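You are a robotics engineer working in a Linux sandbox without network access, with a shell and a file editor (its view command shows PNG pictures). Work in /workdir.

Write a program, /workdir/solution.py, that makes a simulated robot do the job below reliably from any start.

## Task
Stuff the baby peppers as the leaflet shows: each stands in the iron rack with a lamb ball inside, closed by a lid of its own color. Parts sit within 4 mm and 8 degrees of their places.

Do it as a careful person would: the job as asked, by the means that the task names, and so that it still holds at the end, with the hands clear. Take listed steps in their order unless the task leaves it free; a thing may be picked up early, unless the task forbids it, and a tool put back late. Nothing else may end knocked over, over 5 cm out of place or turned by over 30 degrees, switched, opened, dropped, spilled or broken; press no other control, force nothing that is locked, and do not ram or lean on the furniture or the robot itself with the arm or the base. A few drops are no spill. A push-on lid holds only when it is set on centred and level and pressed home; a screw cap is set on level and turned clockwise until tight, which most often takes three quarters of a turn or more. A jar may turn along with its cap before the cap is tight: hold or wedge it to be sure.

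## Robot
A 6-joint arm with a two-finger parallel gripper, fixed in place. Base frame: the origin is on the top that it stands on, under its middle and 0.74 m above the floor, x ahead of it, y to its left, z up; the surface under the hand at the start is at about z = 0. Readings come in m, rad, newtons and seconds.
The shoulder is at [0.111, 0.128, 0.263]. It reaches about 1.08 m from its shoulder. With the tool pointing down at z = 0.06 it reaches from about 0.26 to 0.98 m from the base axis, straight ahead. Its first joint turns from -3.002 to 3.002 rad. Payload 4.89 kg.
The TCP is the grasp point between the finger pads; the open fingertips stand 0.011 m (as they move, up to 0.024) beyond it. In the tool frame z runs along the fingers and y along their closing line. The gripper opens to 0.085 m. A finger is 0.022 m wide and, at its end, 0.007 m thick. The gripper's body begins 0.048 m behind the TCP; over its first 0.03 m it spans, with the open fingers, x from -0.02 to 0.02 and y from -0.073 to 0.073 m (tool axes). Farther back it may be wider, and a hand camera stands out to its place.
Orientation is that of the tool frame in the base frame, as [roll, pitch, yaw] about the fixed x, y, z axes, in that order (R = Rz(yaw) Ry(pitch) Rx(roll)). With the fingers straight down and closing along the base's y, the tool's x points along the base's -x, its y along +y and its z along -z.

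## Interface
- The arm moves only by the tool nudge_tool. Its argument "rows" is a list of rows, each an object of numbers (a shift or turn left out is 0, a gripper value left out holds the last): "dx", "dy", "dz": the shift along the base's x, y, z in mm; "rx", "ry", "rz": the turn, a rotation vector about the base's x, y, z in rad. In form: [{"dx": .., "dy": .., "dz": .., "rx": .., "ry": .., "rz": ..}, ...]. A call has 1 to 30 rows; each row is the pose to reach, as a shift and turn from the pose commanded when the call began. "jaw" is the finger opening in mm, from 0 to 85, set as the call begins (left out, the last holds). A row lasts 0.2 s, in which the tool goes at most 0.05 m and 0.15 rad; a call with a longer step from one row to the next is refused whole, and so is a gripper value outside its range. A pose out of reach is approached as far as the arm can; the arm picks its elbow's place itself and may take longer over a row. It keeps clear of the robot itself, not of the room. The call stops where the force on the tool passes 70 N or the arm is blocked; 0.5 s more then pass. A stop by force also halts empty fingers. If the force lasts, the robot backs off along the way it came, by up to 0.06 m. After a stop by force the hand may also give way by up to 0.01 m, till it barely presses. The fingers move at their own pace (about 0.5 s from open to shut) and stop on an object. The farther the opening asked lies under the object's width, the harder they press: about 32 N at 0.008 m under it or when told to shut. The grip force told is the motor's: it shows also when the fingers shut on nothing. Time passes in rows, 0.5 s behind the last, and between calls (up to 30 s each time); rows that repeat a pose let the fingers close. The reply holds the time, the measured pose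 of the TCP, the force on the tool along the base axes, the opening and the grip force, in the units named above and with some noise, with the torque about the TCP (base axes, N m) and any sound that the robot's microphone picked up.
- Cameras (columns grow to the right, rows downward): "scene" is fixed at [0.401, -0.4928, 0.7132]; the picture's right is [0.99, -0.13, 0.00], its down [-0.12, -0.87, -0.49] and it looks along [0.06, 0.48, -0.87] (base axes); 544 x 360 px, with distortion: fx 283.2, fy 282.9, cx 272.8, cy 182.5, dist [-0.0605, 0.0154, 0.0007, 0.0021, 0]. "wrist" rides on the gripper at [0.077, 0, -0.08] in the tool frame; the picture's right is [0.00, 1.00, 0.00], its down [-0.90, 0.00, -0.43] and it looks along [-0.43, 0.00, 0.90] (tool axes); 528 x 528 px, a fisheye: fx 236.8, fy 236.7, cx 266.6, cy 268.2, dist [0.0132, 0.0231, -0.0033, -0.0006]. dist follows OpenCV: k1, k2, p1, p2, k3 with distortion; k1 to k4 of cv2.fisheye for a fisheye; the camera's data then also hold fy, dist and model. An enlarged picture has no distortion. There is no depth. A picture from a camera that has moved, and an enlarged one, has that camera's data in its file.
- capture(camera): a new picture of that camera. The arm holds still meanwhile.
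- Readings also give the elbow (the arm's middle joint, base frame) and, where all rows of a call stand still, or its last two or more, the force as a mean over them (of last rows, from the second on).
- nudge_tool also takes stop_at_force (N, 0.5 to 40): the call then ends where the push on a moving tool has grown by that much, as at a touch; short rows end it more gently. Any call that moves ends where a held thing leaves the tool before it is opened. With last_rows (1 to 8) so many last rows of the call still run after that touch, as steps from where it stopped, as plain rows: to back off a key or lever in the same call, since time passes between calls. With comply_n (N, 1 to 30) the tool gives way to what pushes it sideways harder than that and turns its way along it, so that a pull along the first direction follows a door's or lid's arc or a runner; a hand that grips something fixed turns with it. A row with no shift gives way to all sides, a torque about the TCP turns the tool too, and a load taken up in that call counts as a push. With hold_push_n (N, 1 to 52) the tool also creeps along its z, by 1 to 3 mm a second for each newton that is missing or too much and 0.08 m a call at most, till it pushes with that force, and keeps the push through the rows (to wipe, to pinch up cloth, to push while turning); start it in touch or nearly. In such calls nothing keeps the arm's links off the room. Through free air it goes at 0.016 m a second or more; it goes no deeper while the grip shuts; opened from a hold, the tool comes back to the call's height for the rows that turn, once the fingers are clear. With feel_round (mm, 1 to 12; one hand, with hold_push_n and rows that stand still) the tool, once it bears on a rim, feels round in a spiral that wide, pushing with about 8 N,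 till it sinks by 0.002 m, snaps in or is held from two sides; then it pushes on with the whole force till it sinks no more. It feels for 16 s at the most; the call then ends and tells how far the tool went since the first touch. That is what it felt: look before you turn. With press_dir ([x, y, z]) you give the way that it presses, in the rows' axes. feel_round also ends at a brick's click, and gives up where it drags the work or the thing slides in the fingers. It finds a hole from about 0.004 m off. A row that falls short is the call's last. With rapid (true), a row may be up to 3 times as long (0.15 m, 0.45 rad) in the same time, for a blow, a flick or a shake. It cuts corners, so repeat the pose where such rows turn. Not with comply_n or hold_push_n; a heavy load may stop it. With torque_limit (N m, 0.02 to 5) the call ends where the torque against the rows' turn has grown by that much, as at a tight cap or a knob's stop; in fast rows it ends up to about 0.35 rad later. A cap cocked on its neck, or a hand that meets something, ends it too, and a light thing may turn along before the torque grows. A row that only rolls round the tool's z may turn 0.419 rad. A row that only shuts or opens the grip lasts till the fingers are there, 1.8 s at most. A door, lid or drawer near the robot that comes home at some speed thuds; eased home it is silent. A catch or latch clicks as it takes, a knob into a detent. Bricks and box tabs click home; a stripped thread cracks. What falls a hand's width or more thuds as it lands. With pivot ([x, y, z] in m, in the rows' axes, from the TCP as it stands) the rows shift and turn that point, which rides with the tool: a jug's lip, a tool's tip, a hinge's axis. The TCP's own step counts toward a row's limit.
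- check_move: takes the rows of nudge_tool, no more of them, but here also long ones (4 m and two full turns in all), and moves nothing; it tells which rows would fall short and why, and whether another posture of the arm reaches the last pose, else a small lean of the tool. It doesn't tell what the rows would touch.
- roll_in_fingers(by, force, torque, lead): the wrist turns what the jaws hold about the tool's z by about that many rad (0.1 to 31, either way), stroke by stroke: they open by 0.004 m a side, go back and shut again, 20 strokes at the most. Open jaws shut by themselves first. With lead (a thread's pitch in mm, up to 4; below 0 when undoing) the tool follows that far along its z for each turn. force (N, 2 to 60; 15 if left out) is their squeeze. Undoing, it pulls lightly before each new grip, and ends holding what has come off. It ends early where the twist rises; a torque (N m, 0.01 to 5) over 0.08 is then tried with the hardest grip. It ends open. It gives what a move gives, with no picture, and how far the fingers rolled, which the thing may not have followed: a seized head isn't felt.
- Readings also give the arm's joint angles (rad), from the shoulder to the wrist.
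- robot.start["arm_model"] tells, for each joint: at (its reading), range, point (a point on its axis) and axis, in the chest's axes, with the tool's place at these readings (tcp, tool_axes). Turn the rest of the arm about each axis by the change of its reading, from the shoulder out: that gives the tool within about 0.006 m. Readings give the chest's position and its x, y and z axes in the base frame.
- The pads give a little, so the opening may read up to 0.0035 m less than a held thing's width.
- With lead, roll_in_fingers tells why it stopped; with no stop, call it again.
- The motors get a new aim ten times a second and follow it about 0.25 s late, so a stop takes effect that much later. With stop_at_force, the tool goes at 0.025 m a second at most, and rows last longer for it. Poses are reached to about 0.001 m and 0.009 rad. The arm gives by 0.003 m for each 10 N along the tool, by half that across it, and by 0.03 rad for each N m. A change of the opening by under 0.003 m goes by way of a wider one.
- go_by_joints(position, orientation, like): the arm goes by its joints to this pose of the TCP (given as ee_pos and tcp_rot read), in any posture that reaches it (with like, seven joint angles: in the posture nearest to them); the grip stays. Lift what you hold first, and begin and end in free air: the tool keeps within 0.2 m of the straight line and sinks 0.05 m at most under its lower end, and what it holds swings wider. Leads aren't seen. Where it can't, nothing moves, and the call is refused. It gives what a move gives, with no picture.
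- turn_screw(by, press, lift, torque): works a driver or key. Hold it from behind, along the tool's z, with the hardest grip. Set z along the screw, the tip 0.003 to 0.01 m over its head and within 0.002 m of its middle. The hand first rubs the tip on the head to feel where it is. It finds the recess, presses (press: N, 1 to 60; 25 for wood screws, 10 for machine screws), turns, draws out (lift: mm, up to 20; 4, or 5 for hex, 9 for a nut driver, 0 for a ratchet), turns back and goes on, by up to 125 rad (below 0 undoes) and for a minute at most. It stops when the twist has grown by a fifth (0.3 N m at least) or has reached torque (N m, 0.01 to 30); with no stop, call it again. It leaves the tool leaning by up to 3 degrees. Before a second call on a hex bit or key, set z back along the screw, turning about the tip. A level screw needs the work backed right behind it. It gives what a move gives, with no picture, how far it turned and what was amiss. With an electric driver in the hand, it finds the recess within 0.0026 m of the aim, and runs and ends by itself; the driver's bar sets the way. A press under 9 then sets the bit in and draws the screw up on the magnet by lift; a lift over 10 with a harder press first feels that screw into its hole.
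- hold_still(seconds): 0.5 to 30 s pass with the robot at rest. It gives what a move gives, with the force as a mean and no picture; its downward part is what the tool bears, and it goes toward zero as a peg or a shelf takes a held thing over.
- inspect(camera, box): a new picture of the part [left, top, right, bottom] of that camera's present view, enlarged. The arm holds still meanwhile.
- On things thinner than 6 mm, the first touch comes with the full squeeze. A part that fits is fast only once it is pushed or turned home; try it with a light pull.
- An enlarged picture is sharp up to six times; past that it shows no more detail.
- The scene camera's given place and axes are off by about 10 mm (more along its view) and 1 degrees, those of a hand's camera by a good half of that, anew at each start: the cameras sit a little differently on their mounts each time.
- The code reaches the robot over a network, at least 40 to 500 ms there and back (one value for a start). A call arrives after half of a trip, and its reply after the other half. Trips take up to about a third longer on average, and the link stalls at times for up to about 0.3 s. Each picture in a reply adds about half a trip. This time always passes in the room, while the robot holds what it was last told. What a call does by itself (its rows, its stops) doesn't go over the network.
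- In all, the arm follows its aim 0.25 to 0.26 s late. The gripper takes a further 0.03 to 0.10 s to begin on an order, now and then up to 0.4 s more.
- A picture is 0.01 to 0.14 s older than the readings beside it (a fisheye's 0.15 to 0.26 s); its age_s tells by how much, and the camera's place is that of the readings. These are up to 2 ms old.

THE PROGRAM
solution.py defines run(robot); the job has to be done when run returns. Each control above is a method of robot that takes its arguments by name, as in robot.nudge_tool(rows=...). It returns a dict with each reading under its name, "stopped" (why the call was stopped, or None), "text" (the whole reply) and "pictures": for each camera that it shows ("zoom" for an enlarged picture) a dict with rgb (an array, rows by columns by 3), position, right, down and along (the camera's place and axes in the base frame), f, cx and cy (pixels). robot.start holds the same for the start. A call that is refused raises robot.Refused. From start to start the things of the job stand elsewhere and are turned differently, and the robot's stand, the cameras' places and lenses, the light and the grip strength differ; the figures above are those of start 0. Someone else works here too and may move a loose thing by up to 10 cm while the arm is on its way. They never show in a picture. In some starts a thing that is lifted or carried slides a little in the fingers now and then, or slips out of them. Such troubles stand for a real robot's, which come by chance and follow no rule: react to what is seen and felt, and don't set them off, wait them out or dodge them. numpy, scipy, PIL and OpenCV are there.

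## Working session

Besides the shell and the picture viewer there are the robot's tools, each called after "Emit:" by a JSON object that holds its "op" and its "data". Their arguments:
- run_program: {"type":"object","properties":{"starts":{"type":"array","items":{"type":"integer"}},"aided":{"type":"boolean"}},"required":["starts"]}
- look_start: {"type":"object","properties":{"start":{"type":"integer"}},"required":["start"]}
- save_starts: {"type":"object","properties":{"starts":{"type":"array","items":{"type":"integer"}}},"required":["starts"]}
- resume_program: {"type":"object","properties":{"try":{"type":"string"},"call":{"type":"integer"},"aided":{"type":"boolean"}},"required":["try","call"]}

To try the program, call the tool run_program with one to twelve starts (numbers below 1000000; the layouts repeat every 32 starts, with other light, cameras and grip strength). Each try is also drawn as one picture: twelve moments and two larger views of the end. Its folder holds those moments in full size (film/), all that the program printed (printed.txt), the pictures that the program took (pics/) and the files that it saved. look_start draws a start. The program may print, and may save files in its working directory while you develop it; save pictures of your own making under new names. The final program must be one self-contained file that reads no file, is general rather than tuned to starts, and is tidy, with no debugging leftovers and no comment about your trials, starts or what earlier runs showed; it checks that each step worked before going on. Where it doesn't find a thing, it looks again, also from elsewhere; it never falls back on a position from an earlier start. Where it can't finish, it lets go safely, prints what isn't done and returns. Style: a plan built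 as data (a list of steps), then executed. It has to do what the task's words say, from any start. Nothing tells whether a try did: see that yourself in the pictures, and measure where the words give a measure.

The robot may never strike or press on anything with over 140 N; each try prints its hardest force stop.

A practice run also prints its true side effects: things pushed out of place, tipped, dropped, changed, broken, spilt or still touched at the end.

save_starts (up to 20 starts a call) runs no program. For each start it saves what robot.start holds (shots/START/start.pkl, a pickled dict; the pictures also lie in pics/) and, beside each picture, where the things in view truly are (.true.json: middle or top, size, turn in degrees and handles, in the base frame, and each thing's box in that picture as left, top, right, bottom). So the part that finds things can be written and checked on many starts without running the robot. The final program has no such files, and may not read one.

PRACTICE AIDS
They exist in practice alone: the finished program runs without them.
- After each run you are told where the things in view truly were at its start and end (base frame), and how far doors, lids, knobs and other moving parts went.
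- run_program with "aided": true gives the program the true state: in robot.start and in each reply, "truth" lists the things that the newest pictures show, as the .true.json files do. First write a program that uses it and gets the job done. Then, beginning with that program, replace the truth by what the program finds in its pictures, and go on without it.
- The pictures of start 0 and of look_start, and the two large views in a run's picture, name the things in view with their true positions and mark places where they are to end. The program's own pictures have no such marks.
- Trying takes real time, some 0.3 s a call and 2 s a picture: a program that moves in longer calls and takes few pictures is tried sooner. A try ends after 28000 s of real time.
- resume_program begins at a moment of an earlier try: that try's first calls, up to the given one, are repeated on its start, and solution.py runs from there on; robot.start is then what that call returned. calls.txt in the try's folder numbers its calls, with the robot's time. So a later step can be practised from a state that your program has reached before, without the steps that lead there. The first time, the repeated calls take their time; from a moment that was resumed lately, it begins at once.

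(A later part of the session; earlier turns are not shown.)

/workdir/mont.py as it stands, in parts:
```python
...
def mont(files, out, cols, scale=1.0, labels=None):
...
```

```bash
cd /workdir && cat src/d_parts.py src/e_room.py; cat build.sh sum.sh; awk 'length>120{print FILENAME": "FNR}' solution.py
```

```text
# ---------------------------------------------------------------- the parts

def lathe(profile):
    """Points of a turned body, from its (height, radius) pairs in mm."""
    ring = heading(np.linspace(0, 2 * np.pi, 96, endpoint=False))
    return np.concatenate([ring * radius + height * UP for height, radius in profile]) / 1000


def lobed(points, kind):
    """Gives points of a turned body four lobes. The notches lie on its axes, and are shallowest at the cut."""
    depth = 0.056 + 0.034 * ramp(np.abs(points[:, 2] - CUTS[kind]), 0, 0.008)
    notch = depth * (1 - np.abs(np.sin(2 * bearing(points))) ** 0.75)
    return points * (1 - np.outer(notch, [1, 1, 0]))


# A pepper's and a lid's origin is the middle of its foot, a ball's its centre.
BODIES = {
    "pepper": lathe([(0, 15), (2, 19), (5, 20.4), (10, 21.7), (20, 23.6), (30, 25.4), (38, 26.7), (43, 27.1),
                     (48, 26.5), (52, 25.2)]),
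    "lid": lathe([(0, 15), (1.5, 17), (4, 18), (6, 25.15), (9, 25.1), (12, 24.2), (15, 21.6), (17, 15)]),
    "ball": lathe([(16.3 * np.sin(a), 16.3 * np.cos(a)) for a in np.linspace(-1.5, 1.5, 21)]),
}
CUTS = {"pepper": PEPPER_HEIGHT, "lid": PLUG_DEPTH}
RIM_EDGES = [lobed(lathe([(52, radius)]), "pepper") for radius in (21.1, 25.1)]
STEM = lathe([(18, 4.5), (39, 5.7)])
MIDDLES = {"pepper": 0.029, "lid": 0.010, "ball": 0.0}
RADII = {"pepper": 0.027, "lid": 0.0255, "ball": 0.0165}


@dataclass(eq=False)
class Part:
    kind: str
    colour: str
    pose: Pose
    score: float = 0.0

    def __str__(self):
        return f"{self.colour} {self.kind}"

    def at(self, pose):
        return Part(self.kind, self.colour, pose, self.score)

    @property
    def middle(self):
        return self.pose.place(MIDDLES[self.kind] * UP)

    @property
    def bottom(self):
        return np.vstack(self.pieces)[:, 2].min()

    @property
    def pieces(self):
        """The convex pieces that make it up, as points."""
        return [self.pose.place(piece) for piece in [BODIES[self.kind]] + [STEM] * (self.kind == "lid")]


def by_score(part):
    return part.score


def flatten(points, eye, towards):
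    """Points as seen from the eye when it looks towards a place."""
    axis = unit(towards - eye)
    across = unit(np.cross(axis, [0.6, 0.8, 0.01]))
    rays = points - eye
    return np.stack([rays @ across, rays @ np.cross(axis, across)], -1) / np.maximum(rays @ axis, 1e-3)[..., None]


def rim_of(points, eye):
    """The points of a convex body that make its outline, in order."""
    flat = flatten(points, eye, points.mean(0)).astype(np.float32)
    return points[cv2.convexHull(flat, returnPoints=False)[:, 0]]


def sample_loop(loop, eye, count=90):
    """Evenly spread points of a closed curve, and their outward normals square to the line of sight."""
    loop = np.vstack([loop, loop[:1]])
    length = np.append(0, np.cumsum(np.linalg.norm(np.diff(unit(loop - eye), axis=0), axis=1)))
    spots = np.linspace(0, length[-1], count, endpoint=False)
    points = np.stack([np.interp(spots, length, axis) for axis in loop.T], -1)
    normals = unit(np.cross(np.roll(points, -1, 0) - np.roll(points, 1, 0), points - eye))
    return points, normals * np.sign(np.sum(normals * (points - points.mean(0))))


def covered(points, piece, eye, margin):
    """Which points appear on a convex piece, or just beside it."""
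    middle = piece.mean(0)
    hull = cv2.convexHull(flatten(piece, eye, middle).astype(np.float32))[:, 0]
    sides = np.roll(hull, -1, 0) - hull
    outward = unit(np.stack([sides[:, 1], -sides[:, 0]], -1))
    beyond = flatten(points, eye, middle) @ outward.T - np.sum(hull * outward, -1)
    return beyond.max(-1) < margin / np.linalg.norm(middle - eye)


def lookalikes(part, others):
    return [other for other in others if other.colour == part.colour or (part.colour, other.colour) == ("lamb", "red")]


def appear_on(points, parts, eye, margin):
    on = np.zeros(len(points), bool)
    for piece in (piece for part in parts for piece in part.pieces):
        on |= covered(points, piece, eye, margin)
    return on


def outline(part, view):
    """Points and normals of the outline of the part's body, without those at its stem or behind the hand."""
    eye = view.camera.pos
    body, *stems = part.pieces
    loop = rim_of(body, eye)
    if part.kind in CUTS:
        loop = part.pose.place(lobed(part.pose.local(loop), part.kind))
    points, normals = sample_loop(loop, eye)
    clear = view.shows(points)
    for stem in stems:
        clear &= ~covered(points, stem, eye, 0.0015)
    return points[clear], normals[clear]


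def details(part, view):
    """Points and normals of the edges that show from close by: those of a pepper's rim or of a lid's stem."""
    eye = view.camera.pos
    facing = part.pose.rot[:, 2] @ unit(eye - part.pose.place(0.04 * UP))
    if part.kind == "ball" or view.blur(part) > 0.0015 or facing < (0.3 if part.kind == "pepper" else -0.2):
        return np.zeros((2, 0, 3))
    if part.kind == "pepper":
        points, normals = np.hstack([sample_loop(part.pose.place(edge), eye, 64) for edge in RIM_EDGES])
    else:
        points, normals = sample_loop(rim_of(part.pieces[1], eye), eye, 40)
    clear = view.shows(points, 0.001) & (part.pose.local(points)[:, 2] > 0.022)
    return points[clear], normals[clear]


def colour_edges(part, view, points, normals, span):
    """How far out from each point the part's colour ends, and whether it does."""
    offsets = np.linspace(-span, span, 21)
    lines = points[:, None] + offsets[:, None] * normals[:, None]
    step = max(view.blur(part) / 2, span / 4) * normals[:, None]
    drop = view.likeness(lines - step, part.colour) - view.likeness(lines + step, part.colour)
    tint = view.chroma(lines)[0] * (1 if part.colour in ("red", "lamb") else -1)
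    offset, strength = strongest_edges(drop * np.maximum(-np.gradient(tint, axis=1), 0) ** 0.5, offsets)
    return offset, (strength > 0) & (drop.max(1) > 0.3)


def contrast_edges(view, points, normals, span):
    """How far out from each point the sharpest edge of any colour lies, and whether there is one."""
    offsets = np.linspace(-span, span, 21)
    lines = points[:, None] + offsets[:, None] * normals[:, None]
    offset, strength = strongest_edges(view.contrast(lines, offsets), offsets)
    return offset, strength > 100


def measure(part, view, span, others):
    """Edge points of the part, their normals, how far off each is found in the view, and whether it is."""
    eye, span = view.camera.pos, max(span, view.blur(part), 0.003 * (part.kind == "ball"))
    edges = outline(part, view), details(part, view)
    points, normals = np.hstack(edges)
    if not len(points):
        return points, normals, np.zeros(0), np.zeros(0, bool)
    others = [other for other in others if flat_distance(other.middle, part.middle) < 0.12]
    in_front = [other for other in others if np.linalg.norm(other.middle - eye) < np.linalg.norm(part.middle - eye)]
    by_colour = (np.arange(len(points)) < len(edges[0][0])) & ~appear_on(points, lookalikes(part, others), eye, -0.0005)
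    offset, found = np.where(by_colour, colour_edges(part, view, points, normals, span),
                             contrast_edges(view, points, normals, min(span, 0.002)))
    clear = ~appear_on(points, in_front, eye, 0.0015)
    return points[clear], normals[clear], offset[clear], found[clear] > 0


def freedom(part, shift, tilt, spin, axes=np.eye(3)):
    """How far a part may plausibly be shifted along these axes, tilted and spun, as a 6 by 6 matrix."""
    matrix = np.zeros((6, 6))
    matrix[:3, :3], matrix[3:, 3:] = axes * shift, part.pose.rot * [tilt, tilt, spin] * (part.kind != "ball")
    return matrix


def rim_shows(pepper, view, lid):
    """How much of a pepper's bright rim round its dark mouth shows where the lid would hide it."""
    inner, outer = (pepper.pose.place(RIM_EDGES[0] * [scale, scale, 1]) for scale in (0.9, 1.1))
    edge = view.colours(outer).sum(-1) > 1.3 * view.colours(inner).sum(-1)
    return np.mean(edge & appear_on(inner, [lid], view.camera.pos, -0.001))


def is_possible(part, views, others):
    """No part reaches into the table, and an open pepper is no lid, though it has the same outline."""
    below = [other for other in others if (part.kind, other.kind) == ("lid", "pepper")
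             and flat_distance(other.middle, part.middle) < 0.02]
    return part.bottom > -0.008 and all(np.mean([rim_shows(pepper, view, part) for view in views]) < 0.45
                                        for pepper in below)


def fit(part, views, free, others=(), spans=(0.006, 0.004, 0.003, 0.002, 0.0015, 0.0015)):
    """Moves the part until its edges lie on those in the views; its score is the share that then do."""
    total = np.zeros(6)
    for span in spans:
        points, normals, offset, found = map(np.concatenate, zip(*(measure(part, view, span, others) for view in views)))
        if found.sum() < 12:
            return Part(part.kind, part.colour, part.pose, 0.0)
        middle = part.middle
        rows = np.hstack([normals, np.cross(points - middle, normals)]) @ free
        tolerance = max(span, 0.003 * (part.kind == "ball")) / 3
        change = np.zeros(6)
        for _ in range(5):
            weight = found / (1 + ((offset - rows @ change) / tolerance) ** 2) ** 2 / (3 * tolerance) ** 2
            change = np.linalg.solve(rows.T * weight @ rows + np.eye(6), rows.T * weight @ offset - total)
        total += change
        shift, rock = np.split(free @ change, 2)
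        part = part.at(Pose(middle + shift + turn(rock) @ (part.pose.pos - middle), turn(rock) @ part.pose.rot))
    part.score = np.mean(found / (1 + ((offset - rows @ change) / (1.5 * tolerance)) ** 2)) * is_possible(part, views, others)
    return part


def snap_into_place(part, views, half):
    """Shifts the part sideways to where its edges meet the most contrast."""
    shifts = ground_grid((0, 0), half, 0.001, 0).reshape(-1, 1, 3)
    score = np.zeros(len(shifts))
    for view in views:
        points, normals = np.hstack([outline(part, view), details(part, view)])
        if len(points) > 3:
            inside, outside = (view.colours(points + shifts + side * normals) for side in (-0.0007, 0.0007))
            score += ramp(np.linalg.norm((inside - outside) / (inside + outside), axis=-1), 0.02, 0.2).sum(1)
    return part.at(part.pose.shifted(shifts[score.argmax(), 0]))


def best_fit(part, views, free, others, half=0.0):
    """The best of the fits that begin with the lobes turned in different ways, and up to so far to the side."""
    if part.kind == "ball":
        return fit(part, views, free, others)
    guesses = [snap_into_place(part.at(part.pose.spun(spin * QUARTER / 3)), views, half) for spin in (0, 1, -1)]
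    return max((fit(guess, views, free, others) for guess in guesses), key=by_score)


def slide_into_place(part, views, half, rise=0.0):
    """Slides the part sideways, and up or down, to where its colour fills its outline best."""
    sideways = np.arange(-half, half + 0.001, 0.003)
    shifts = combinations(sideways, sideways, np.arange(-rise, rise + 0.001, 0.004)).T[:, None]
    drops = [np.zeros((len(shifts), 0))]
    for view in views:
        points, normals = (a[::2] for a in outline(part, view))
        if len(points) > 3:
            inside, outside = (view.likeness(points + shifts + side * normals, part.colour) for side in (-0.003, 0.003))
            drops.append(inside - outside)
    drops = np.hstack(drops)
    score = np.nansum(drops, 1) / np.maximum(np.isfinite(drops).sum(1), max(drops.shape[1] / 2, 30))
    return Part(part.kind, part.colour, part.pose.shifted(shifts[score.argmax(), 0]), score.max())


def tumble_into_place(part, views, count, half, rise):
    """The part tipped in this many ways and slid into place each time, the best first."""
    number = np.arange(1 if part.kind == "ball" else count)
    rotations = turn(heading(2.4 * number) * np.arccos(1 - 2 * number / count)[:, None])
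    guesses = [part.at(Pose(part.middle - MIDDLES[part.kind] * rot[:, 2], rot)) for rot in rotations]
    return sorted((slide_into_place(guess, views, half, rise) for guess in guesses), key=by_score, reverse=True)


def colour_spots(views, centre, half, colour, height):
    """Places at this height that most views show in that colour."""
    grid = ground_grid(centre, half, 0.003, height)
    likeness = [np.where(view.shows(grid), view.likeness(grid, colour), np.nan) for view in views]
    votes = np.nansum(likeness, 0) / np.maximum(np.isfinite(likeness).sum(0), 1)
    votes = cv2.GaussianBlur(votes.astype(np.float32), (0, 0), 2.7)
    peaks = (votes >= cv2.dilate(votes, np.ones((13, 13)))) & (votes > 0.35)
    return grid[peaks][np.argsort(-votes[peaks])]


def tint_inside(view, pepper):
    """The tint of what shows through a pepper's mouth, where a ball would lie."""
    points = ground_grid(pepper.middle, 0.009, 0.001, pepper.pose.pos[2] + 0.028).reshape(-1, 3)
    seen = view.shows(points) & covered(points, pepper.pose.place(RIM_EDGES[0]), view.camera.pos, -0.002)
    return np.median(view.chroma(points, lift=1)[0][seen]) if seen.sum() > 50 else np.nan


# ---------------------------------------------------------------- the room

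def disc(radius):
    return cv2.getStructuringElement(cv2.MORPH_ELLIPSE, (2 * radius + 1,) * 2)


class Room:
    """What hides the table top: large areas count as tall (wall, leaflet), small ones as low clutter."""
    STEP, HALF = 0.005, 0.8

    def __init__(self, views, rack, parts=()):
        grid = ground_grid(rack.pos, self.HALF, self.STEP, 0)
        self.corner = grid[0, 0, :2]
        wood = np.any([view.wooden(grid) & view.shows(grid, 0.004) for view in views], 0).astype(np.uint8)
        _, labels, stats, _ = cv2.connectedComponentsWithStats(cv2.morphologyEx(wood, cv2.MORPH_OPEN, disc(1)))
        table = ((stats[:, cv2.CC_STAT_AREA] > 600)[labels] & (labels > 0)).astype(np.uint8)
        for _ in range(25):
            table = cv2.dilate(table, disc(1)) & wood
        hidden = (table == 0) & np.any(np.abs(rack.local(grid)[..., :2]) > np.add(RACK_HALF, 0.02), -1)
        for part in parts:
            hidden &= flat_distance(grid, part.middle) > 0.033
        hidden = hidden.astype(np.uint8)
        tall = cv2.morphologyEx(hidden, cv2.MORPH_OPEN, disc(16))
        for _ in range(4):
            tall = cv2.dilate(tall, disc(1)) & hidden
        self.tall, self.low = self.distances(tall), self.distances(cv2.morphologyEx(hidden, cv2.MORPH_OPEN, disc(1)))

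    def distances(self, mask):
        """How far each cell lies outside the mask; below zero inside."""
        outside, inside = (cv2.distanceTransform(m, cv2.DIST_L2, cv2.DIST_MASK_PRECISE) for m in (1 - mask, mask))
        return (outside - inside) * self.STEP

    def read(self, distances, points):
        cells = np.clip(np.round((points[..., :2] - self.corner) / self.STEP), 0, len(distances) - 1).astype(int)
        return distances[cells[..., 1], cells[..., 0]]


def apart(part, others):
    return all(np.linalg.norm(part.middle - other.middle) > 0.85 * (RADII[part.kind] + RADII[other.kind])
               for other in others)


def find_parts(views, rack, room):
    """The parts that stand upright on the table: of each sort the best seen, and no more than the job needs."""
    guesses = []
    for colour in ("red", "yellow", "green", "lamb"):
        for spot in colour_spots(views, rack.pos, 0.55, colour, 0.018):
            if room.read(room.tall, spot) > -0.03:
                guesses += [slide_into_place(Part(kind, colour, Pose(spot * [1, 1, kind == "ball"])), views, 0.021)
                            for kind in (["ball"] if colour == "lamb" else ["pepper", "lid"])]
    wanted = [sort for colour in HOLE_COLOURS for sort in (("pepper", colour), ("ball", "lamb"), ("lid", colour))]
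    parts = []
    for part in sorted(guesses, key=by_score, reverse=True):
        if part.score > 0.3 and (part.kind, part.colour) in wanted and apart(part, parts):
            wanted.remove((part.kind, part.colour))
            parts.append(part)
    return parts


def find_strays(lost, views, centre, half, room, others):
    """Rough poses of what might be a lost part, however it lies, the best seen first."""
    views = [view.without(lookalikes(lost, others)) for view in views]
    guesses = []
    for height in (0.02, 0.055):
        spots = [spot for spot in colour_spots(views, centre, half, lost.colour, height)
                 if room.read(room.tall, spot) > -0.03]
        guesses += [tumble_into_place(lost.at(Pose(spot - MIDDLES[lost.kind] * UP)), views, 12, 0.012, 0.016)[0]
                    for spot in spots[:10]]
    strays = []
    for guess in sorted(guesses, key=by_score, reverse=True):
        if guess.score > 0.25 and apart(guess, strays):
            strays.append(guess)
    return strays


def find_pose(guess, views, others):
    """The exact pose of a part near a rough guess, however it lies."""
    masked = [view.without(lookalikes(guess, others)) for view in views]
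    guess = tumble_into_place(guess, masked, 6, 0.021, 0.02)[0]
    guesses = sorted(tumble_into_place(guess, masked, 80, 0.009, 0.008), key=lambda part: part.bottom < -0.012)
    return max((best_fit(part, views, freedom(part, 0.01, 0.4, 0.5), others, 0.004) for part in guesses[:6]),
               key=by_score)


def find_again(part, view, others):
    """The pose of a part that rests as it did, though perhaps a little to the side."""
    slid = slide_into_place(part, [view.without(lookalikes(part, others))], 0.021)
    free = freedom(part, (0.01, 0.01, 0), 0, 0.5)
    return max((best_fit(guess, [view], free, others, 0.008) for guess in (part, slid)), key=by_score)
cd /workdir; cat src/[a-y]_*.py > lib.py
if [ "$1" = dev ]; then cat lib.py src/z_dev.py > solution.py; fi
if [ "$1" = drop ]; then (cat lib.py src/z_dev.py; echo "DROP_KINDS = '$2'"; cat hook_drop.py) > solution.py; fi
if [ "$1" = final ]; then cp lib.py solution.py; fi
python3 -c "import lib, solution"
for d in "$@"; do echo "== $d"; grep -v '^$' $d/printed.txt | grep -vE '^--|^   \[|^   grasp' | cut -c1-200 | head -${N:-14}; done
solution.py: 552
solution.py: 565
```

View /workdir/start0/pics/000_scene.png

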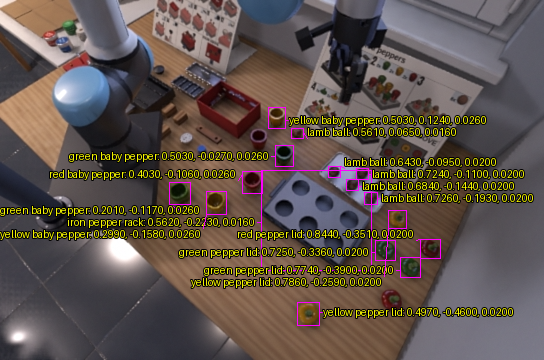

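```bash
cd /workdir && ls; ls shots | tr '\n' ' '; ls shots/1 shots/1/pics; ls v | head -80; cat mont.py; cat src/z_dev.py; cat hook_drop.py
```

```text
base.py
build.sh
drops.sh
hook_drop.py
lib.py
mont.py
off.py
pics
runs
shots
solution.py
src
src_old1
start0
sum.sh
t1.py
t10.py
t11.py
t12.py
t13.py
t14.py
t15.py
t16.py
t17.py
t18.py
t19.py
t2.py
t20.py
t3.py
t4.py
t5.py
t6.py
t7.py
t8.py
t9.py
tr.py
v
0 1 10 11 12 13 14 15 16 17 18 19 2 20 21 22 23 24 25 26 27 28 29 3 30 31 4 5 6 7 8 9 shots/1:
pics
start.pkl

shots/1/pics:
000_scene.json
000_scene.png
000_scene.true.json
000_wrist.json
000_wrist.png
000_wrist.true.json
a.png
b.png
import sys, numpy as np
from PIL import Image, ImageDraw
def mont(files, out, cols, scale=1.0, labels=None):
    ims=[Image.open(f).convert('RGB') if isinstance(f,str) else Image.fromarray(f) for f in files]
    ims=[i.resize((int(i.width*scale),int(i.height*scale)),Image.LANCZOS) for i in ims]
    w=max(i.width for i in ims);h=max(i.height for i in ims)
    rows=(len(ims)+cols-1)//cols
    M=Image.new('RGB',(w*cols,h*rows))
    d=ImageDraw.Draw(M)
    for k,i in enumerate(ims):
        M.paste(i,(k%cols*w,k//cols*h))
        d.text((k%cols*w+3,k//cols*h+3),str(labels[k] if labels else k),fill=(255,255,0))
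    M.save(out)


# ---- dev only
import pickle, traceback, time, sys
T0 = time.time(); LOG = []; PICS = {}; G = {}
SKIP = ('t','ee_pos','tcp_rot','force','finger_gap','grip_force','stopped','text','torque','joint angles','elbow','chest position','chest axes','pictures','truth',"joints allow a turn about the tool's z of",'taken')
class Spy:
    def __init__(s, robot):
        s.r = robot; s.start = robot.start; s.Refused = robot.Refused; s.truth = robot.start.get('truth'); s.n = 0; s.t = 0; s.fmax = 0
    def __getattr__(s, name):
        def call(**kw):
            r = getattr(s.r, name)(**kw); s.n += 1
            if r.get('truth') and r.get('pictures'): s.truth = r['truth']
            for p in (r.get('pictures') or {}).values():
                p['call'] = s.n
                PICS[s.n] = dict({k: v for k, v in p.items() if k != 'rgb'}, truth=s.truth, jpg=cv2.imencode('.jpg', p['rgb'][..., ::-1], [cv2.IMWRITE_JPEG_QUALITY, 97, cv2.IMWRITE_JPEG_SAMPLING_FACTOR, cv2.IMWRITE_JPEG_SAMPLING_FACTOR_444])[1])
            s.t = r.get('t', s.t)
            if r.get('force'): s.fmax = max(s.fmax, np.linalg.norm(r['force']))
            if r.get('stopped') and ('stop_at_force' not in kw or 'left' in r['stopped']): print('   !! call', s.n, 't', s.t, r['stopped'][:60], r.get('ee_pos'), r.get('finger_gap'))
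            extra = {k: v for k, v in r.items() if k not in SKIP and 'mean' not in k and 'times; it has' not in k and not k.startswith('stopped in row')}
            if extra: print('   ?? call', s.n, str(extra)[:300])
            return r
        return call
def pk(x):
    if isinstance(x, View): return ('View', x.lens.get('call'), pk(x.given.inverse() @ x.camera), pk(x.tool), x.gap, x.wood)
    if isinstance(x, Part): return ('Part', x.kind, x.colour, pk(x.pose), x.score)
    if isinstance(x, Pose): return ('Pose', x.pos, x.rot)
    if isinstance(x, Room): return ('Room', x.corner, x.tall.astype(np.float16), x.low.astype(np.float16))
    if isinstance(x, (list, tuple)): return [pk(y) for y in x]
    return x
def versus(found):
    T = G['spy'].truth or []
    c = found.pose.place({'pepper': 0.026, 'lid': 0.02, 'ball': 0}[found.kind] * UP)
    same = [t for t in T if found.colour in t['name'] and ('lid' in t['name']) == (found.kind == 'lid') and np.linalg.norm(t['centre'] - c) < 0.03]
    if not same: return ''
    t = min(same, key=lambda t: np.linalg.norm(t['centre'] - c))
    return f"| err {np.round(1000*(c-t['centre']),1)} yaw {np.degrees(wrap(found.pose.yaw-np.radians(t['yaw']),QUARTER)):.0f} true tilt {t.get('tilt')}"
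def watch(name):
    f = globals()[name]
    def g(*a, **kw):
        caller = sys._getframe(1).f_code.co_name
        top = not G.get('busy'); G['busy'] = True
        args = pk(a) if top else None
        try: r = f(*a, **kw)
        finally: G['busy'] = not top
        if top:
            LOG.append(dict(f=name, caller=caller, args=args, result=pk(r), call=G['spy'].n))
            if isinstance(r, Part): text = f'{r} {r.score:.2f} at {np.round(r.middle,3)} moved {np.round(1000*(r.pose.pos-a[0].pose.pos),1)} tilt {np.degrees(r.pose.tilt):.0f} {versus(r)}'
            elif isinstance(r, list): text = str(len(r)) + ' ' + ', '.join(f'{p} {p.score:.2f}' + (f' {np.round(p.middle,2)}' if name != 'find_parts' else '') for p in r[-4:])
            elif isinstance(r, tuple): text = f'{r[-1]:.4f}' + (f' moved {np.round(1000*(r[0].place(HOLES)-a[1].place(HOLES))[a[2][0]],1)}' if name == 'refine_rack' else '')
            else: text = f'{r:.2f}'
            print(f'   [{G["spy"].n}] {caller}/{name} {text}')
        return r
    globals()[name] = g
for _n in ('best_fit', 'fit', 'find_pose', 'find_strays', 'find_parts', 'tint_inside', 'find_again', 'refine_rack', 'calibrate'): watch(_n)
_bg = Cook.best_grasp
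def _best_grasp(self, part):
    r = _bg(self, part)
    if sys._getframe(1).f_code.co_name == 'pick_up': print(f'   grasp cost {r[0]:.2f} tilt {180-np.degrees(r[2].tilt):.0f} width {r[1].width}')
    return r
Cook.best_grasp = _best_grasp
_co = Cook.carry_out
def _carry_out(self, step):
    if self.is_due(step): print('--', step)
    return _co(self, step)
Cook.carry_out = _carry_out
#HOOK
_run = run
def run(robot):
    G['spy'] = spy = Spy(robot)
    try:
        _run(spy)
    except Exception:
        print('CRASH', traceback.format_exc()[-900:])
    print('calls', spy.n, 't', spy.t, 'real', round(time.time() - T0), 'cpu', round(time.process_time()), 'fmax', round(spy.fmax, 1))
    pickle.dump((LOG, PICS), open('log.pkl', 'wb'))
    print('\n' * 2500)
import random
_pd = Cook.put_down
DROPPED = []
def _put_down(self, step):
    if DROPPED.count(step) < 1 and step.kind in DROP_KINDS:
        DROPPED.append(step)
        rnd = random.Random(int(self.arm.tool.pos[0] * 1e5))
        arm = self.arm
        way = self.planner(arm.gap).route(arm.tool, self.aim(step, HEIGHTS[step.kind][0]))
        k = rnd.randrange(1, len(way) - 1)
        if not arm.follow(way[:k]): raise Trouble('real slip')
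        arm.follow(way[k:k + 3], jaw=1000 * (self.grip.width + 0.006))
        arm.set_jaws(self.grip.width - 0.01 if step.kind != 'lid' else 0)
        print(f'DROP {step} row {k}/{len(way)} at', np.round(self.in_hand().middle, 3))
        raise Trouble('dropped by hook')
    return _pd(self, step)
Cook.put_down = _put_down
_se = Cook.search
def _search(self, lost):
    n = len(self.loose)
    try: _se(self, lost)
    finally:
        T = [t for t in G['spy'].truth or [] if lost.colour in t['name'] and ('lid' in t['name']) == (lost.kind == 'lid')]
        print('TRUE', [(np.round(t['centre'], 3).tolist(), t.get('tilt')) for t in sorted(T, key=lambda t: np.linalg.norm(t['centre'] - lost.middle))[:1]])
Cook.search = _search
```

```bash
cd /workdir && python3 -c "
from mont import mont
mont([f'shots/{i}/pics/000_wrist.png' for i in range(16)], 'v/a.png', 4, 0.9)
mont([f'shots/{i}/pics/000_wrist.png' for i in range(16,32)], 'v/b.png', 4, 0.9, labels=list(range(16,32)))
"; ls runs
```

```text
002_start1
004_start5
005_start5
006_start5
007_start5
008_start10
009_start32
009_start33
009_start34
009_start35
009_start36
009_start37
009_start38
009_start39
009_start40
009_start41
009_start42
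009_start43
010_start5
011_start5
012_start44
012_start45
012_start46
012_start47
012_start48
012_start49
012_start50
012_start51
014_start52
015_start44
015_start45
015_start46
015_start47
015_start49
015_start51
016_start1
016_start14
016_start19
016_start24
016_start29
016_start7
017_start1
017_start14
017_start19
017_start24
017_start29
017_start7
```

View /workdir/v/a.png

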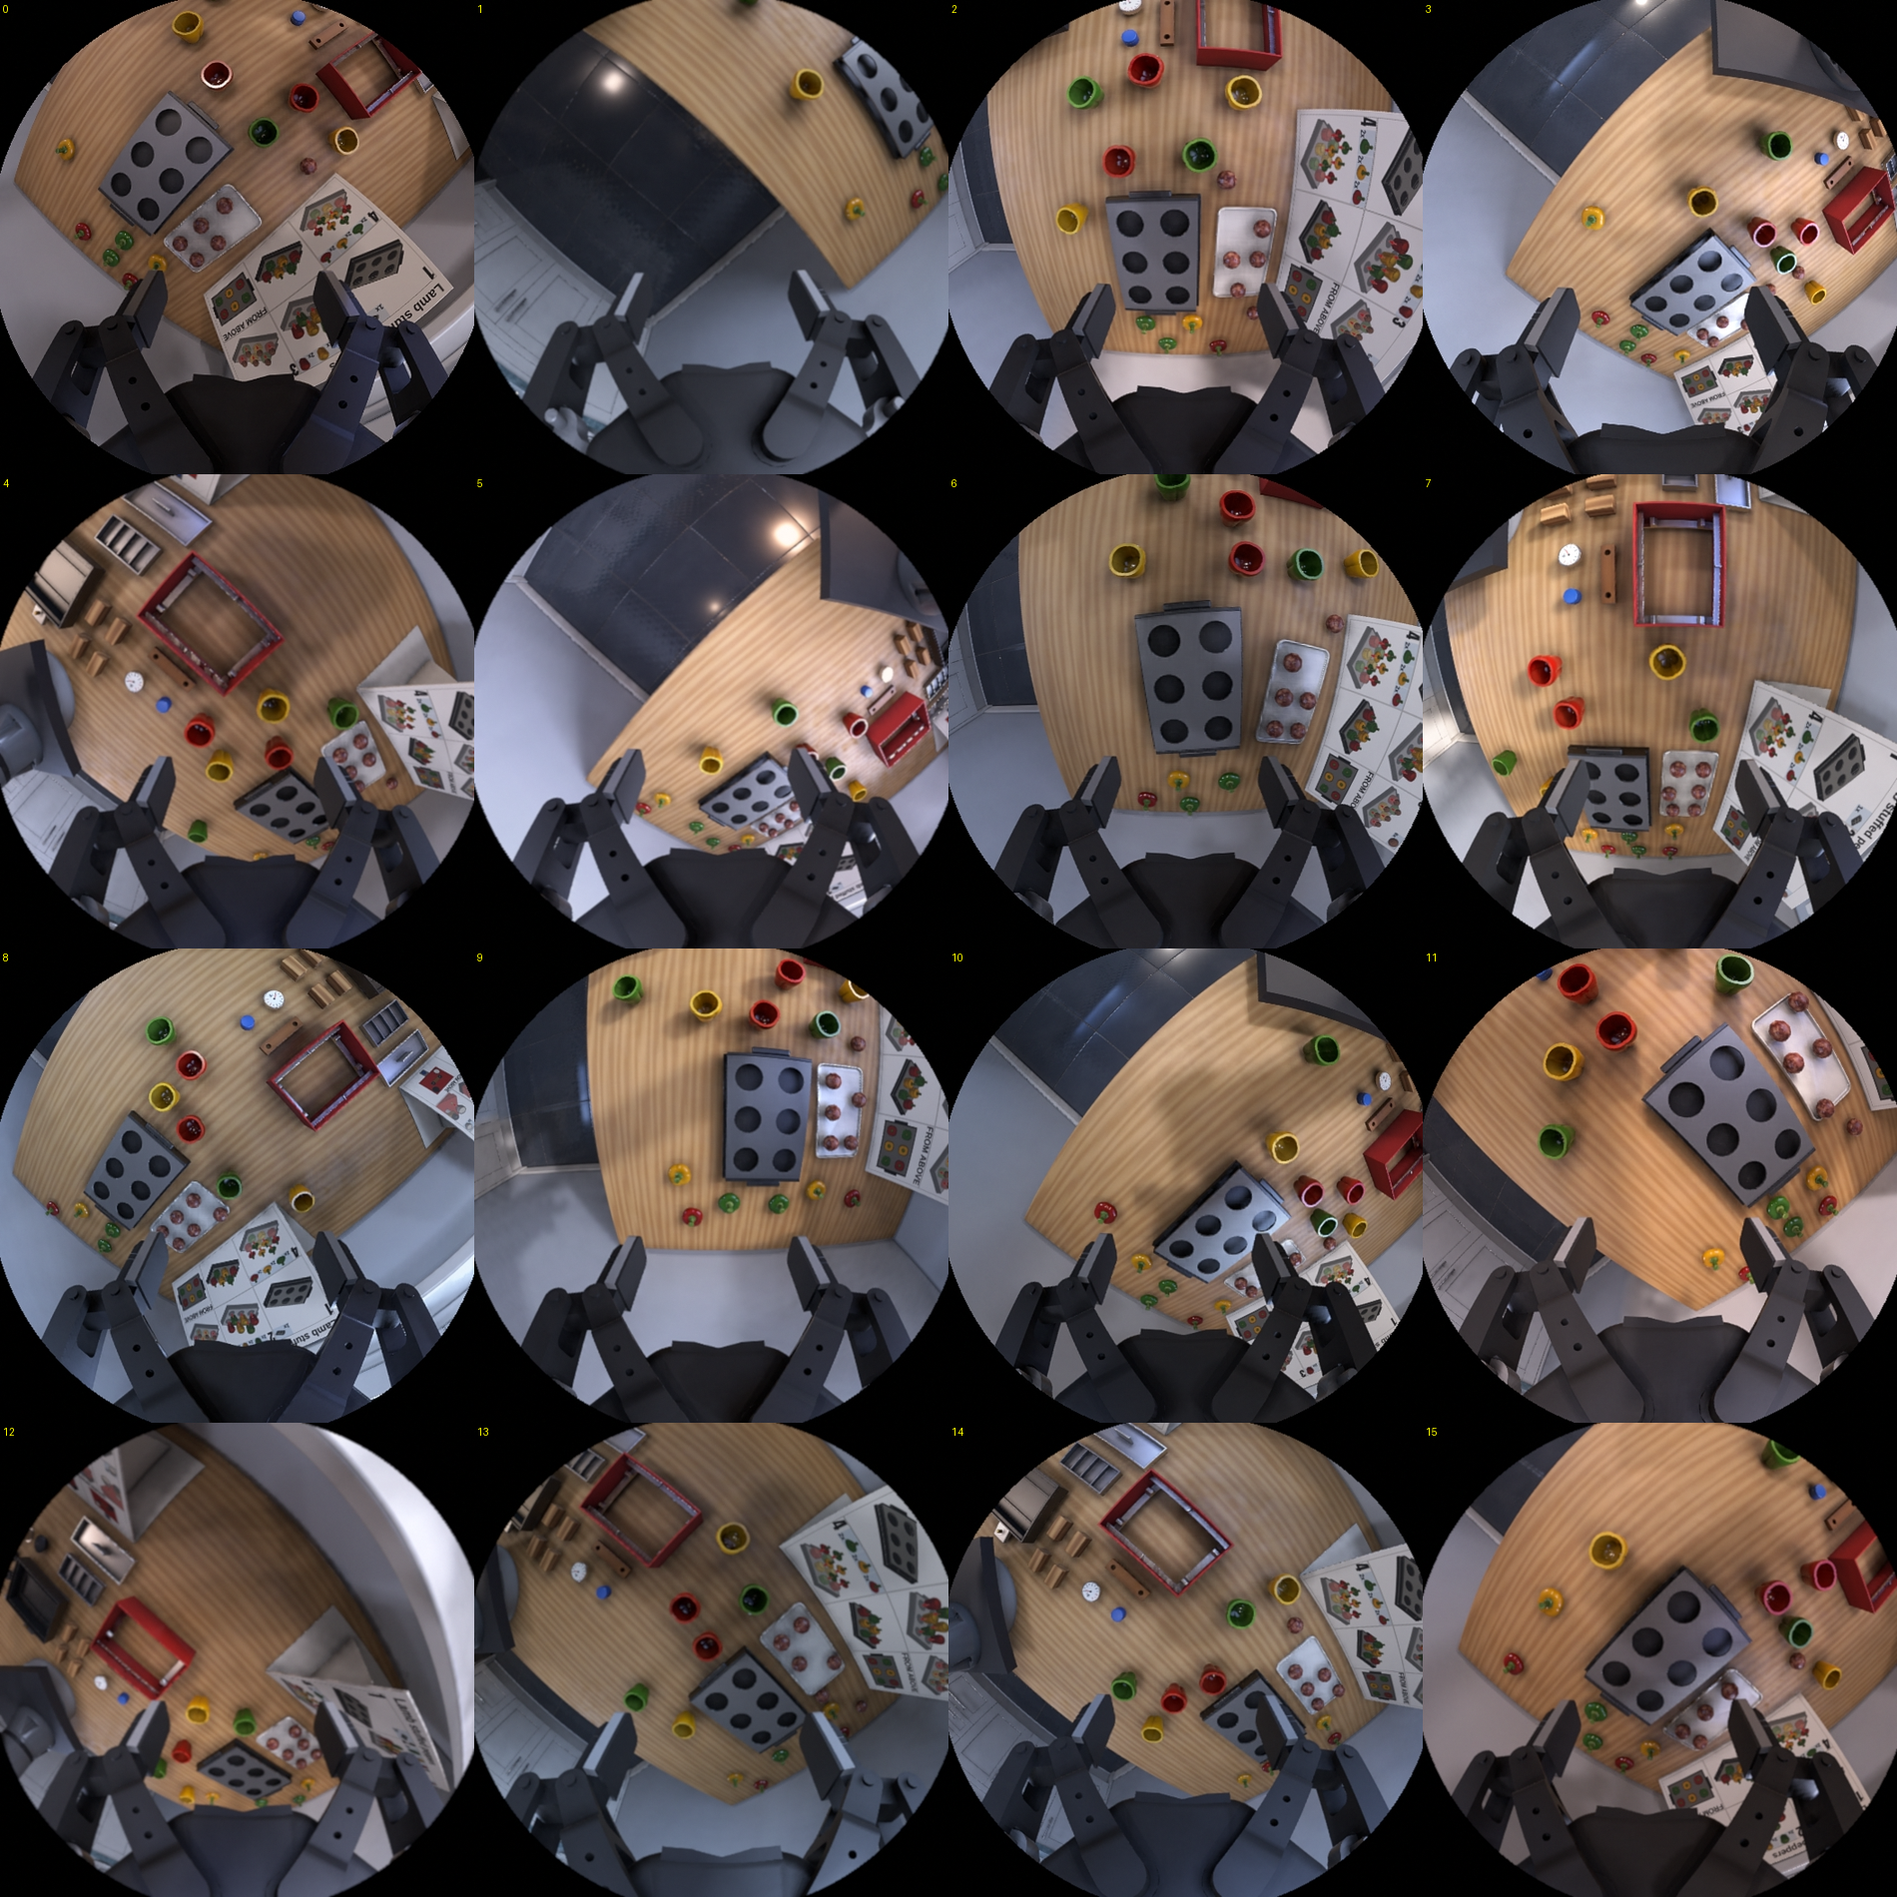

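```bash
cd /workdir && python3 -c "
from mont import mont
from PIL import Image
import numpy as np
c={0:(235,298),2:(1302-950,290),3:(1700-1425,380),6:(1338-950,780-475),8:(192,1300-950),9:(900-475,1148-950),10:(1258-950,1325-950),13:(905-475,1680-1425),14:(1378-950,1690-1425),15:(1693-1425,1795-1425)}
ims=[]
for k,(x,y) in c.items():
    x/=.9;y/=.9
    ims.append(np.array(Image.open(f'shots/{k}/pics/000_wrist.png').convert('RGB').crop((int(x-45),int(y-45),int(x+45),int(y+45)))))
mont(ims,'v/a.png',5,3.0,labels=list(c))
"
```

```text
(no output)
```

View /workdir/v/a.png

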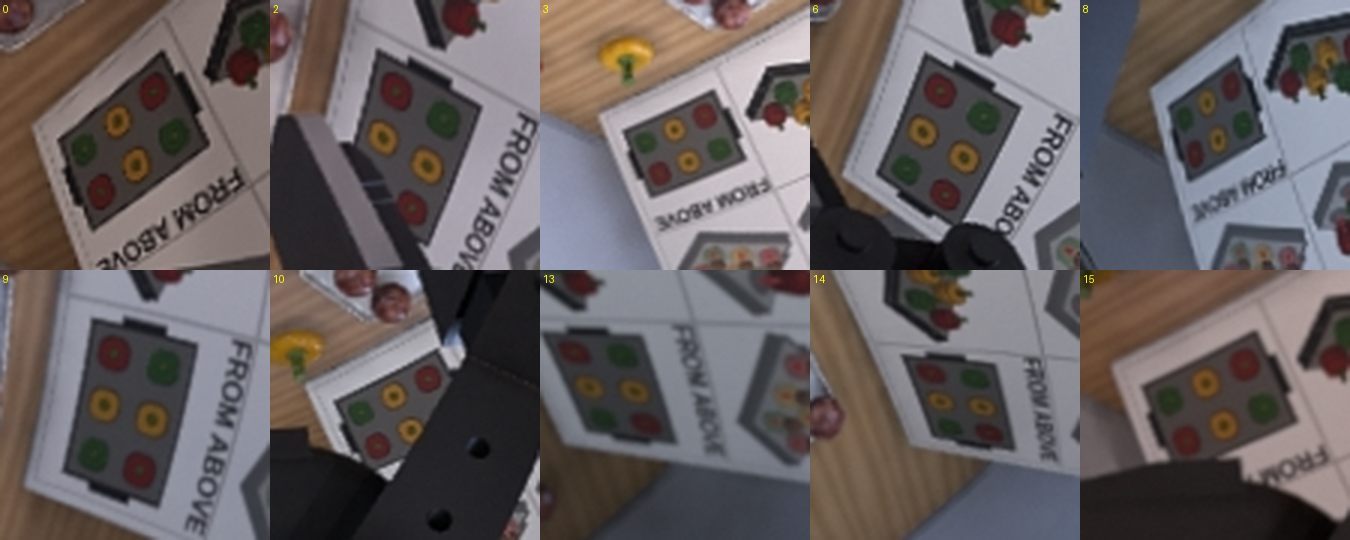

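```bash
cd /workdir && grep -v '^$' runs/017_start7/printed.txt | cut -c1-190 | awk '/yellow lid at hole/{f=1} f' | head -120; cat off.py; cat t14.py
```

```text
-- yellow lid at hole 5
   grasp cost 0.00 tilt 0 width 0.01
   [299] pick_up/find_again yellow lid 0.94 at [0.8   0.137 0.01 ] moved [2.7 1.7 0. ] tilt 0 | err [-0.   0.1  0. ] yaw -1 true tilt 0
DROP yellow lid at hole 5 row 4/12 at [0.707 0.176 0.08 ]
yellow lid at hole 5: dropped by hook
   [311] search/find_strays 1 yellow lid 0.77 [0.77 0.15 0.01]
   [317] search/find_pose yellow lid 0.91 at [0.776 0.148 0.01 ] moved [-2.1  0.4 -5.1] tilt 0 | err [0.2 0.3 0.2] yaw -0 true tilt 0
TRUE [([0.776, 0.148, 0.02], 0)]
   grasp cost 0.00 tilt 0 width 0.01
   [319] pick_up/find_again yellow lid 0.94 at [0.776 0.148 0.01 ] moved [ 0.  -0.1  0. ] tilt 0 | err [0.2 0.2 0.2] yaw 0 true tilt 0
   [324] put_down/fit yellow lid 0.94 at [0.61  0.202 0.081] moved [ 0.2 -0.1  0. ] tilt 0 | err [0.8 0.1 0.5] yaw -1 true tilt 0
   [324] misses_place/fit yellow pepper 0.80 at [0.609 0.203 0.035] moved [ 0.2  0.5 -0. ] tilt 0 | err [0.4 0.  0.1] yaw -0 true tilt 0
   [331] look_at_seat/best_fit yellow lid 0.81 at [0.609 0.203 0.062] moved [-0.5  0.4 -0.1] tilt 0 | err [ 0.   0.5 -0.1] yaw -1 true tilt 0
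-- yellow lid at hole 2
   grasp cost 0.00 tilt 0 width 0.01
   [333] pick_up/find_again yellow lid 0.92 at [0.757 0.383 0.01 ] moved [-1.3  1.6  0. ] tilt 0 | err [-0.1 -0.1 -0. ] yaw 0 true tilt 0
DROP yellow lid at hole 2 row 9/12 at [0.611 0.28  0.083]
yellow lid at hole 2: dropped by hook
   !! call 341 t 683.3 stopped in row 6: the held thing left the tool; the commande [0.6104, 0.2788, 0.1198] 0.0
yellow lid at hole 2: the move was stopped: stopped in row 6: the held thing left the tool; the commanded pose is now the measured one
   [343] look_at_seat/best_fit yellow lid 0.60 at [0.614 0.283 0.062] moved [4.  3.  0.3] tilt 1 | err [ 3.2  2.6 -2.7] yaw -3 true tilt 15
TRUE [([0.611, 0.28, 0.075], 15)]
   grasp cost 0.00 tilt 1 width 0.01
   [345] pick_up/find_again yellow lid 0.57 at [0.605 0.277 0.062] moved [-8.9 -5.9  0. ] tilt 1 | err [-5.7 -3.3 -2.7] yaw -14 true tilt 15
   grasp cost 0.00 tilt 1 width 0.01
   [347] pick_up/find_again yellow lid 0.61 at [0.616 0.285 0.062] moved [10.7  7.9  0. ] tilt 1 | err [ 5.   4.6 -2.7] yaw -1 true tilt 15
   grasp cost 0.00 tilt 1 width 0.01
   [349] pick_up/find_again yellow lid 0.54 at [0.614 0.283 0.062] moved [-2.3 -1.5  0. ] tilt 1 | err [ 2.7  3.1 -2.7] yaw -3 true tilt 15
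   [356] put_down/fit yellow lid 0.87 at [0.609 0.279 0.08 ] moved [-1.4  0.5 -0.4] tilt 1 | err [ 1.7 -0.5 -2.7] yaw 2 true tilt 6
   [356] misses_place/fit yellow pepper 0.49 at [0.611 0.28  0.035] moved [ 0.7  0.7 -0. ] tilt 1 | err [ 1.1 -0.6 -0.4] yaw -22 true tilt 0
   [363] look_at_seat/best_fit yellow lid 0.84 at [0.61  0.282 0.062] moved [-1.5  1.7  0.1] tilt 0 | err [-0.3  0.1  0.1] yaw -1 true tilt 0
-- green lid at hole 6
   grasp cost 0.02 tilt 10 width 0.01
   [365] pick_up/find_again green lid 0.95 at [0.879 0.277 0.01 ] moved [ 0.5  4.1 -0. ] tilt 0 | err [0.7 0.4 0. ] yaw 1 true tilt 0
DROP green lid at hole 6 row 4/11 at [0.752 0.224 0.08 ]
green lid at hole 6: dropped by hook
   [377] search/find_strays 4 green lid 0.99 [0.85 0.26 0.01], green lid 0.43 [0.89 0.39 0.02], green lid 0.42 [0.6  0.28 0.07], green lid 0.33 [0.59 0.21 0.07]
   [383] search/find_pose green lid 0.90 at [0.845 0.263 0.01 ] moved [-0.5  1.6  1.6] tilt 1 | err [ 0.  -0.1 -0.4] yaw -0 true tilt 0
TRUE [([0.845, 0.263, 0.02], 0)]
   grasp cost 0.00 tilt 1 width 0.01
   [385] pick_up/find_again green lid 0.94 at [0.845 0.263 0.01 ] moved [0.2 0.1 0. ] tilt 1 | err [ 0.2 -0.  -0.4] yaw -0 true tilt 0
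   [392] put_down/fit green lid 0.90 at [0.686 0.2   0.086] moved [-0.1 -0.1  0.6] tilt 0 | err [0.8 0.  0.8] yaw -1 true tilt 0
   [392] misses_place/fit green pepper 0.82 at [0.687 0.2   0.036] moved [0.2 0.  0. ] tilt 0 | err [-0.   0.3  0.6] yaw -0 true tilt 0
   [400] look_at_seat/best_fit green lid 0.83 at [0.687 0.2   0.063] moved [ 0.4 -0.1  0.5] tilt 1 | err [0.1 0.3 0.5] yaw -0 true tilt 0
-- red lid at hole 3
   grasp cost 0.02 tilt 10 width 0.01
   [402] pick_up/find_again red lid 0.91 at [0.883 0.375 0.01 ] moved [-1.5  2.2  0. ] tilt 0 | err [ 0.7  0.5 -0. ] yaw -0 true tilt 0
DROP red lid at hole 3 row 5/12 at [0.744 0.306 0.082]
red lid at hole 3: dropped by hook
   [414] search/find_strays 1 red lid 0.74 [0.83 0.35 0.02]
   [420] search/find_pose red lid 0.85 at [0.83 0.35 0.01] moved [ 3.8  1.  -6.3] tilt 0 | err [-0.3  0.1 -0.3] yaw -0 true tilt 0
TRUE [([0.83, 0.35, 0.02], 0)]
   grasp cost 0.00 tilt 0 width 0.01
   [422] pick_up/find_again red lid 0.89 at [0.83 0.35 0.01] moved [ 0.   0.1 -0. ] tilt 0 | err [-0.2  0.2 -0.3] yaw -1 true tilt 0
   [429] put_down/fit red lid 0.95 at [0.687 0.282 0.083] moved [0.3 0.1 0.4] tilt 1 | err [0.1 0.6 0.4] yaw -2 true tilt 1
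   [429] misses_place/fit red pepper 0.81 at [0.688 0.281 0.035] moved [0.3 0.9 0. ] tilt 0 | err [ 0.2 -0.2  0.1] yaw -1 true tilt 0
   [437] look_at_seat/best_fit red lid 0.85 at [0.688 0.28  0.062] moved [-0.5 -0.3  0.1] tilt 0 | err [-0.3 -0.5  0.1] yaw 0 true tilt 0
   [439] look_at_seat/best_fit red lid 0.76 at [0.53  0.203 0.062] moved [-0.7 -0.1  0.4] tilt 0 
   [441] look_at_seat/best_fit green lid 0.88 at [0.533 0.28  0.062] moved [ 0.3 -1.3  0.5] tilt 0 | err [0.6 0.3 0.5] yaw -1 true tilt 0
   [443] look_at_seat/best_fit yellow lid 0.81 at [0.609 0.203 0.062] moved [-0.5  0.3 -0.2] tilt 0 | err [ 0.   0.4 -0.2] yaw -0 true tilt 0
   [445] look_at_seat/best_fit yellow lid 0.86 at [0.61  0.282 0.062] moved [-1.   1.7 -0.3] tilt 1 | err [ 0.2  0.3 -0.3] yaw 0 true tilt 0
   [447] look_at_seat/best_fit green lid 0.81 at [0.688 0.2   0.062] moved [0.7 0.1 0.3] tilt 1 | err [0.5 0.4 0.3] yaw 0 true tilt 0
   [449] look_at_seat/best_fit red lid 0.82 at [0.688 0.281 0.062] moved [-0.2 -0.2  0.1] tilt 0 | err [ 0.  -0.3  0.1] yaw 0 true tilt 0
All six peppers are stuffed and closed.
calls 450 t 896.3 real 843 cpu 38 fmax 3.5
from lib import *
import lib,glob,pickle,time
from mont import mont
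np.set_printoptions(precision=1,suppress=True,linewidth=190)
class Run:
    def __init__(s,d):
        s.name=d.split('/')[1]; s.log,s.pics=pickle.load(open(d.rstrip('/')+'/log.pkl','rb'))
    def pic(s,n):
        p=dict(s.pics[n]); p['rgb']=cv2.imdecode(p['jpg'],1)[...,::-1].copy(); return p
    def un(s,x):
        if isinstance(x,tuple):
            if x[0]=='View': return View(s.pic(x[1]),s.un(x[2]),s.un(x[3]),x[4],x[5])
            if x[0]=='Part': return Part(x[1],x[2],s.un(x[3]),x[4])
            if x[0]=='Pose': return Pose(x[1],x[2])
            if x[0]=='Room':
                r=Room.__new__(Room); r.corner,r.tall,r.low=x[1],x[2].astype(float),x[3].astype(float); return r
        if isinstance(x,list): return [s.un(y) for y in x]
        return x
def calls(pattern,f,caller=None,test=None):
    for d in sorted(glob.glob(pattern)):
        try: r=Run(d)
        except FileNotFoundError: continue
        for e in r.log:
            if e['f']==f and caller in (None,e['caller']) and (test is None or test(e)):
                yield dict(run=r.name,call=e['call'],caller=e['caller'],args=r.un(e['args']),result=r.un(e['result']),truth=r.pics.get(e['call'],{}).get('truth') or [])
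def centre(p): return p.pose.place({'pepper':0.026,'lid':0.02,'ball':0}[p.kind]*UP)
def match(p,T,r=0.012):
    same=[t for t in T if p.colour in t['name'] and ('lid' in t['name'])==(p.kind=='lid') and np.linalg.norm(t['centre']-centre(p))<r]
    return min(same,key=lambda t:np.linalg.norm(t['centre']-centre(p))) if same else None
def err(p,t): return np.append(1000*(centre(p)-t['centre']),np.degrees(wrap(p.pose.yaw-np.radians(t['yaw']),QUARTER)))
def draw(p,v,others=(),size=320):
    im=cv2.resize(v.lens['rgb'],(size,size),interpolation=cv2.INTER_AREA); k=size/528
    pts,n,o,f=measure(p,v,0.0015,others)
    for q,ff in zip(v.pixels(pts),f): cv2.circle(im,(int(q[0]*k+.5),int(q[1]*k+.5)),1,(0,255,255) if ff else (255,0,255),-1)
    return im
from off import *
import sys
from multiprocessing import Pool
def one(d):
  out=[]
  for f in ('best_fit','fit','find_again'):
    for e in calls(d,f):
      p=getattr(lib,f)(*e['args']) if len(sys.argv)>2 else e['result']; t=match(p,e['truth'])
      if t: out.append(((e['caller'],p.kind),(np.r_[err(p,t)*[1,1,1,p.kind!='ball'],np.degrees(p.pose.tilt),100*p.score],e['run'],e['call'])))
  return out
R={}
for o in Pool(6).map(one,sorted(glob.glob(sys.argv[1]))):
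    for k,x in o: R.setdefault(k,[]).append(x)
for k,w in R.items():
    v=np.array([x[0] for x in w]); print(k,len(v),'mean',v.mean(0),'sd',v.std(0)[:4],'max',np.abs(v).max(0)[:5],'low',np.sort(v[:,-1])[:4].round())
    for x in w:
        if abs(x[0][3])>4.5 or np.hypot(*x[0][:2])>(2.5 if k[1]=='ball' else 1.8): print('    ',*x)
```

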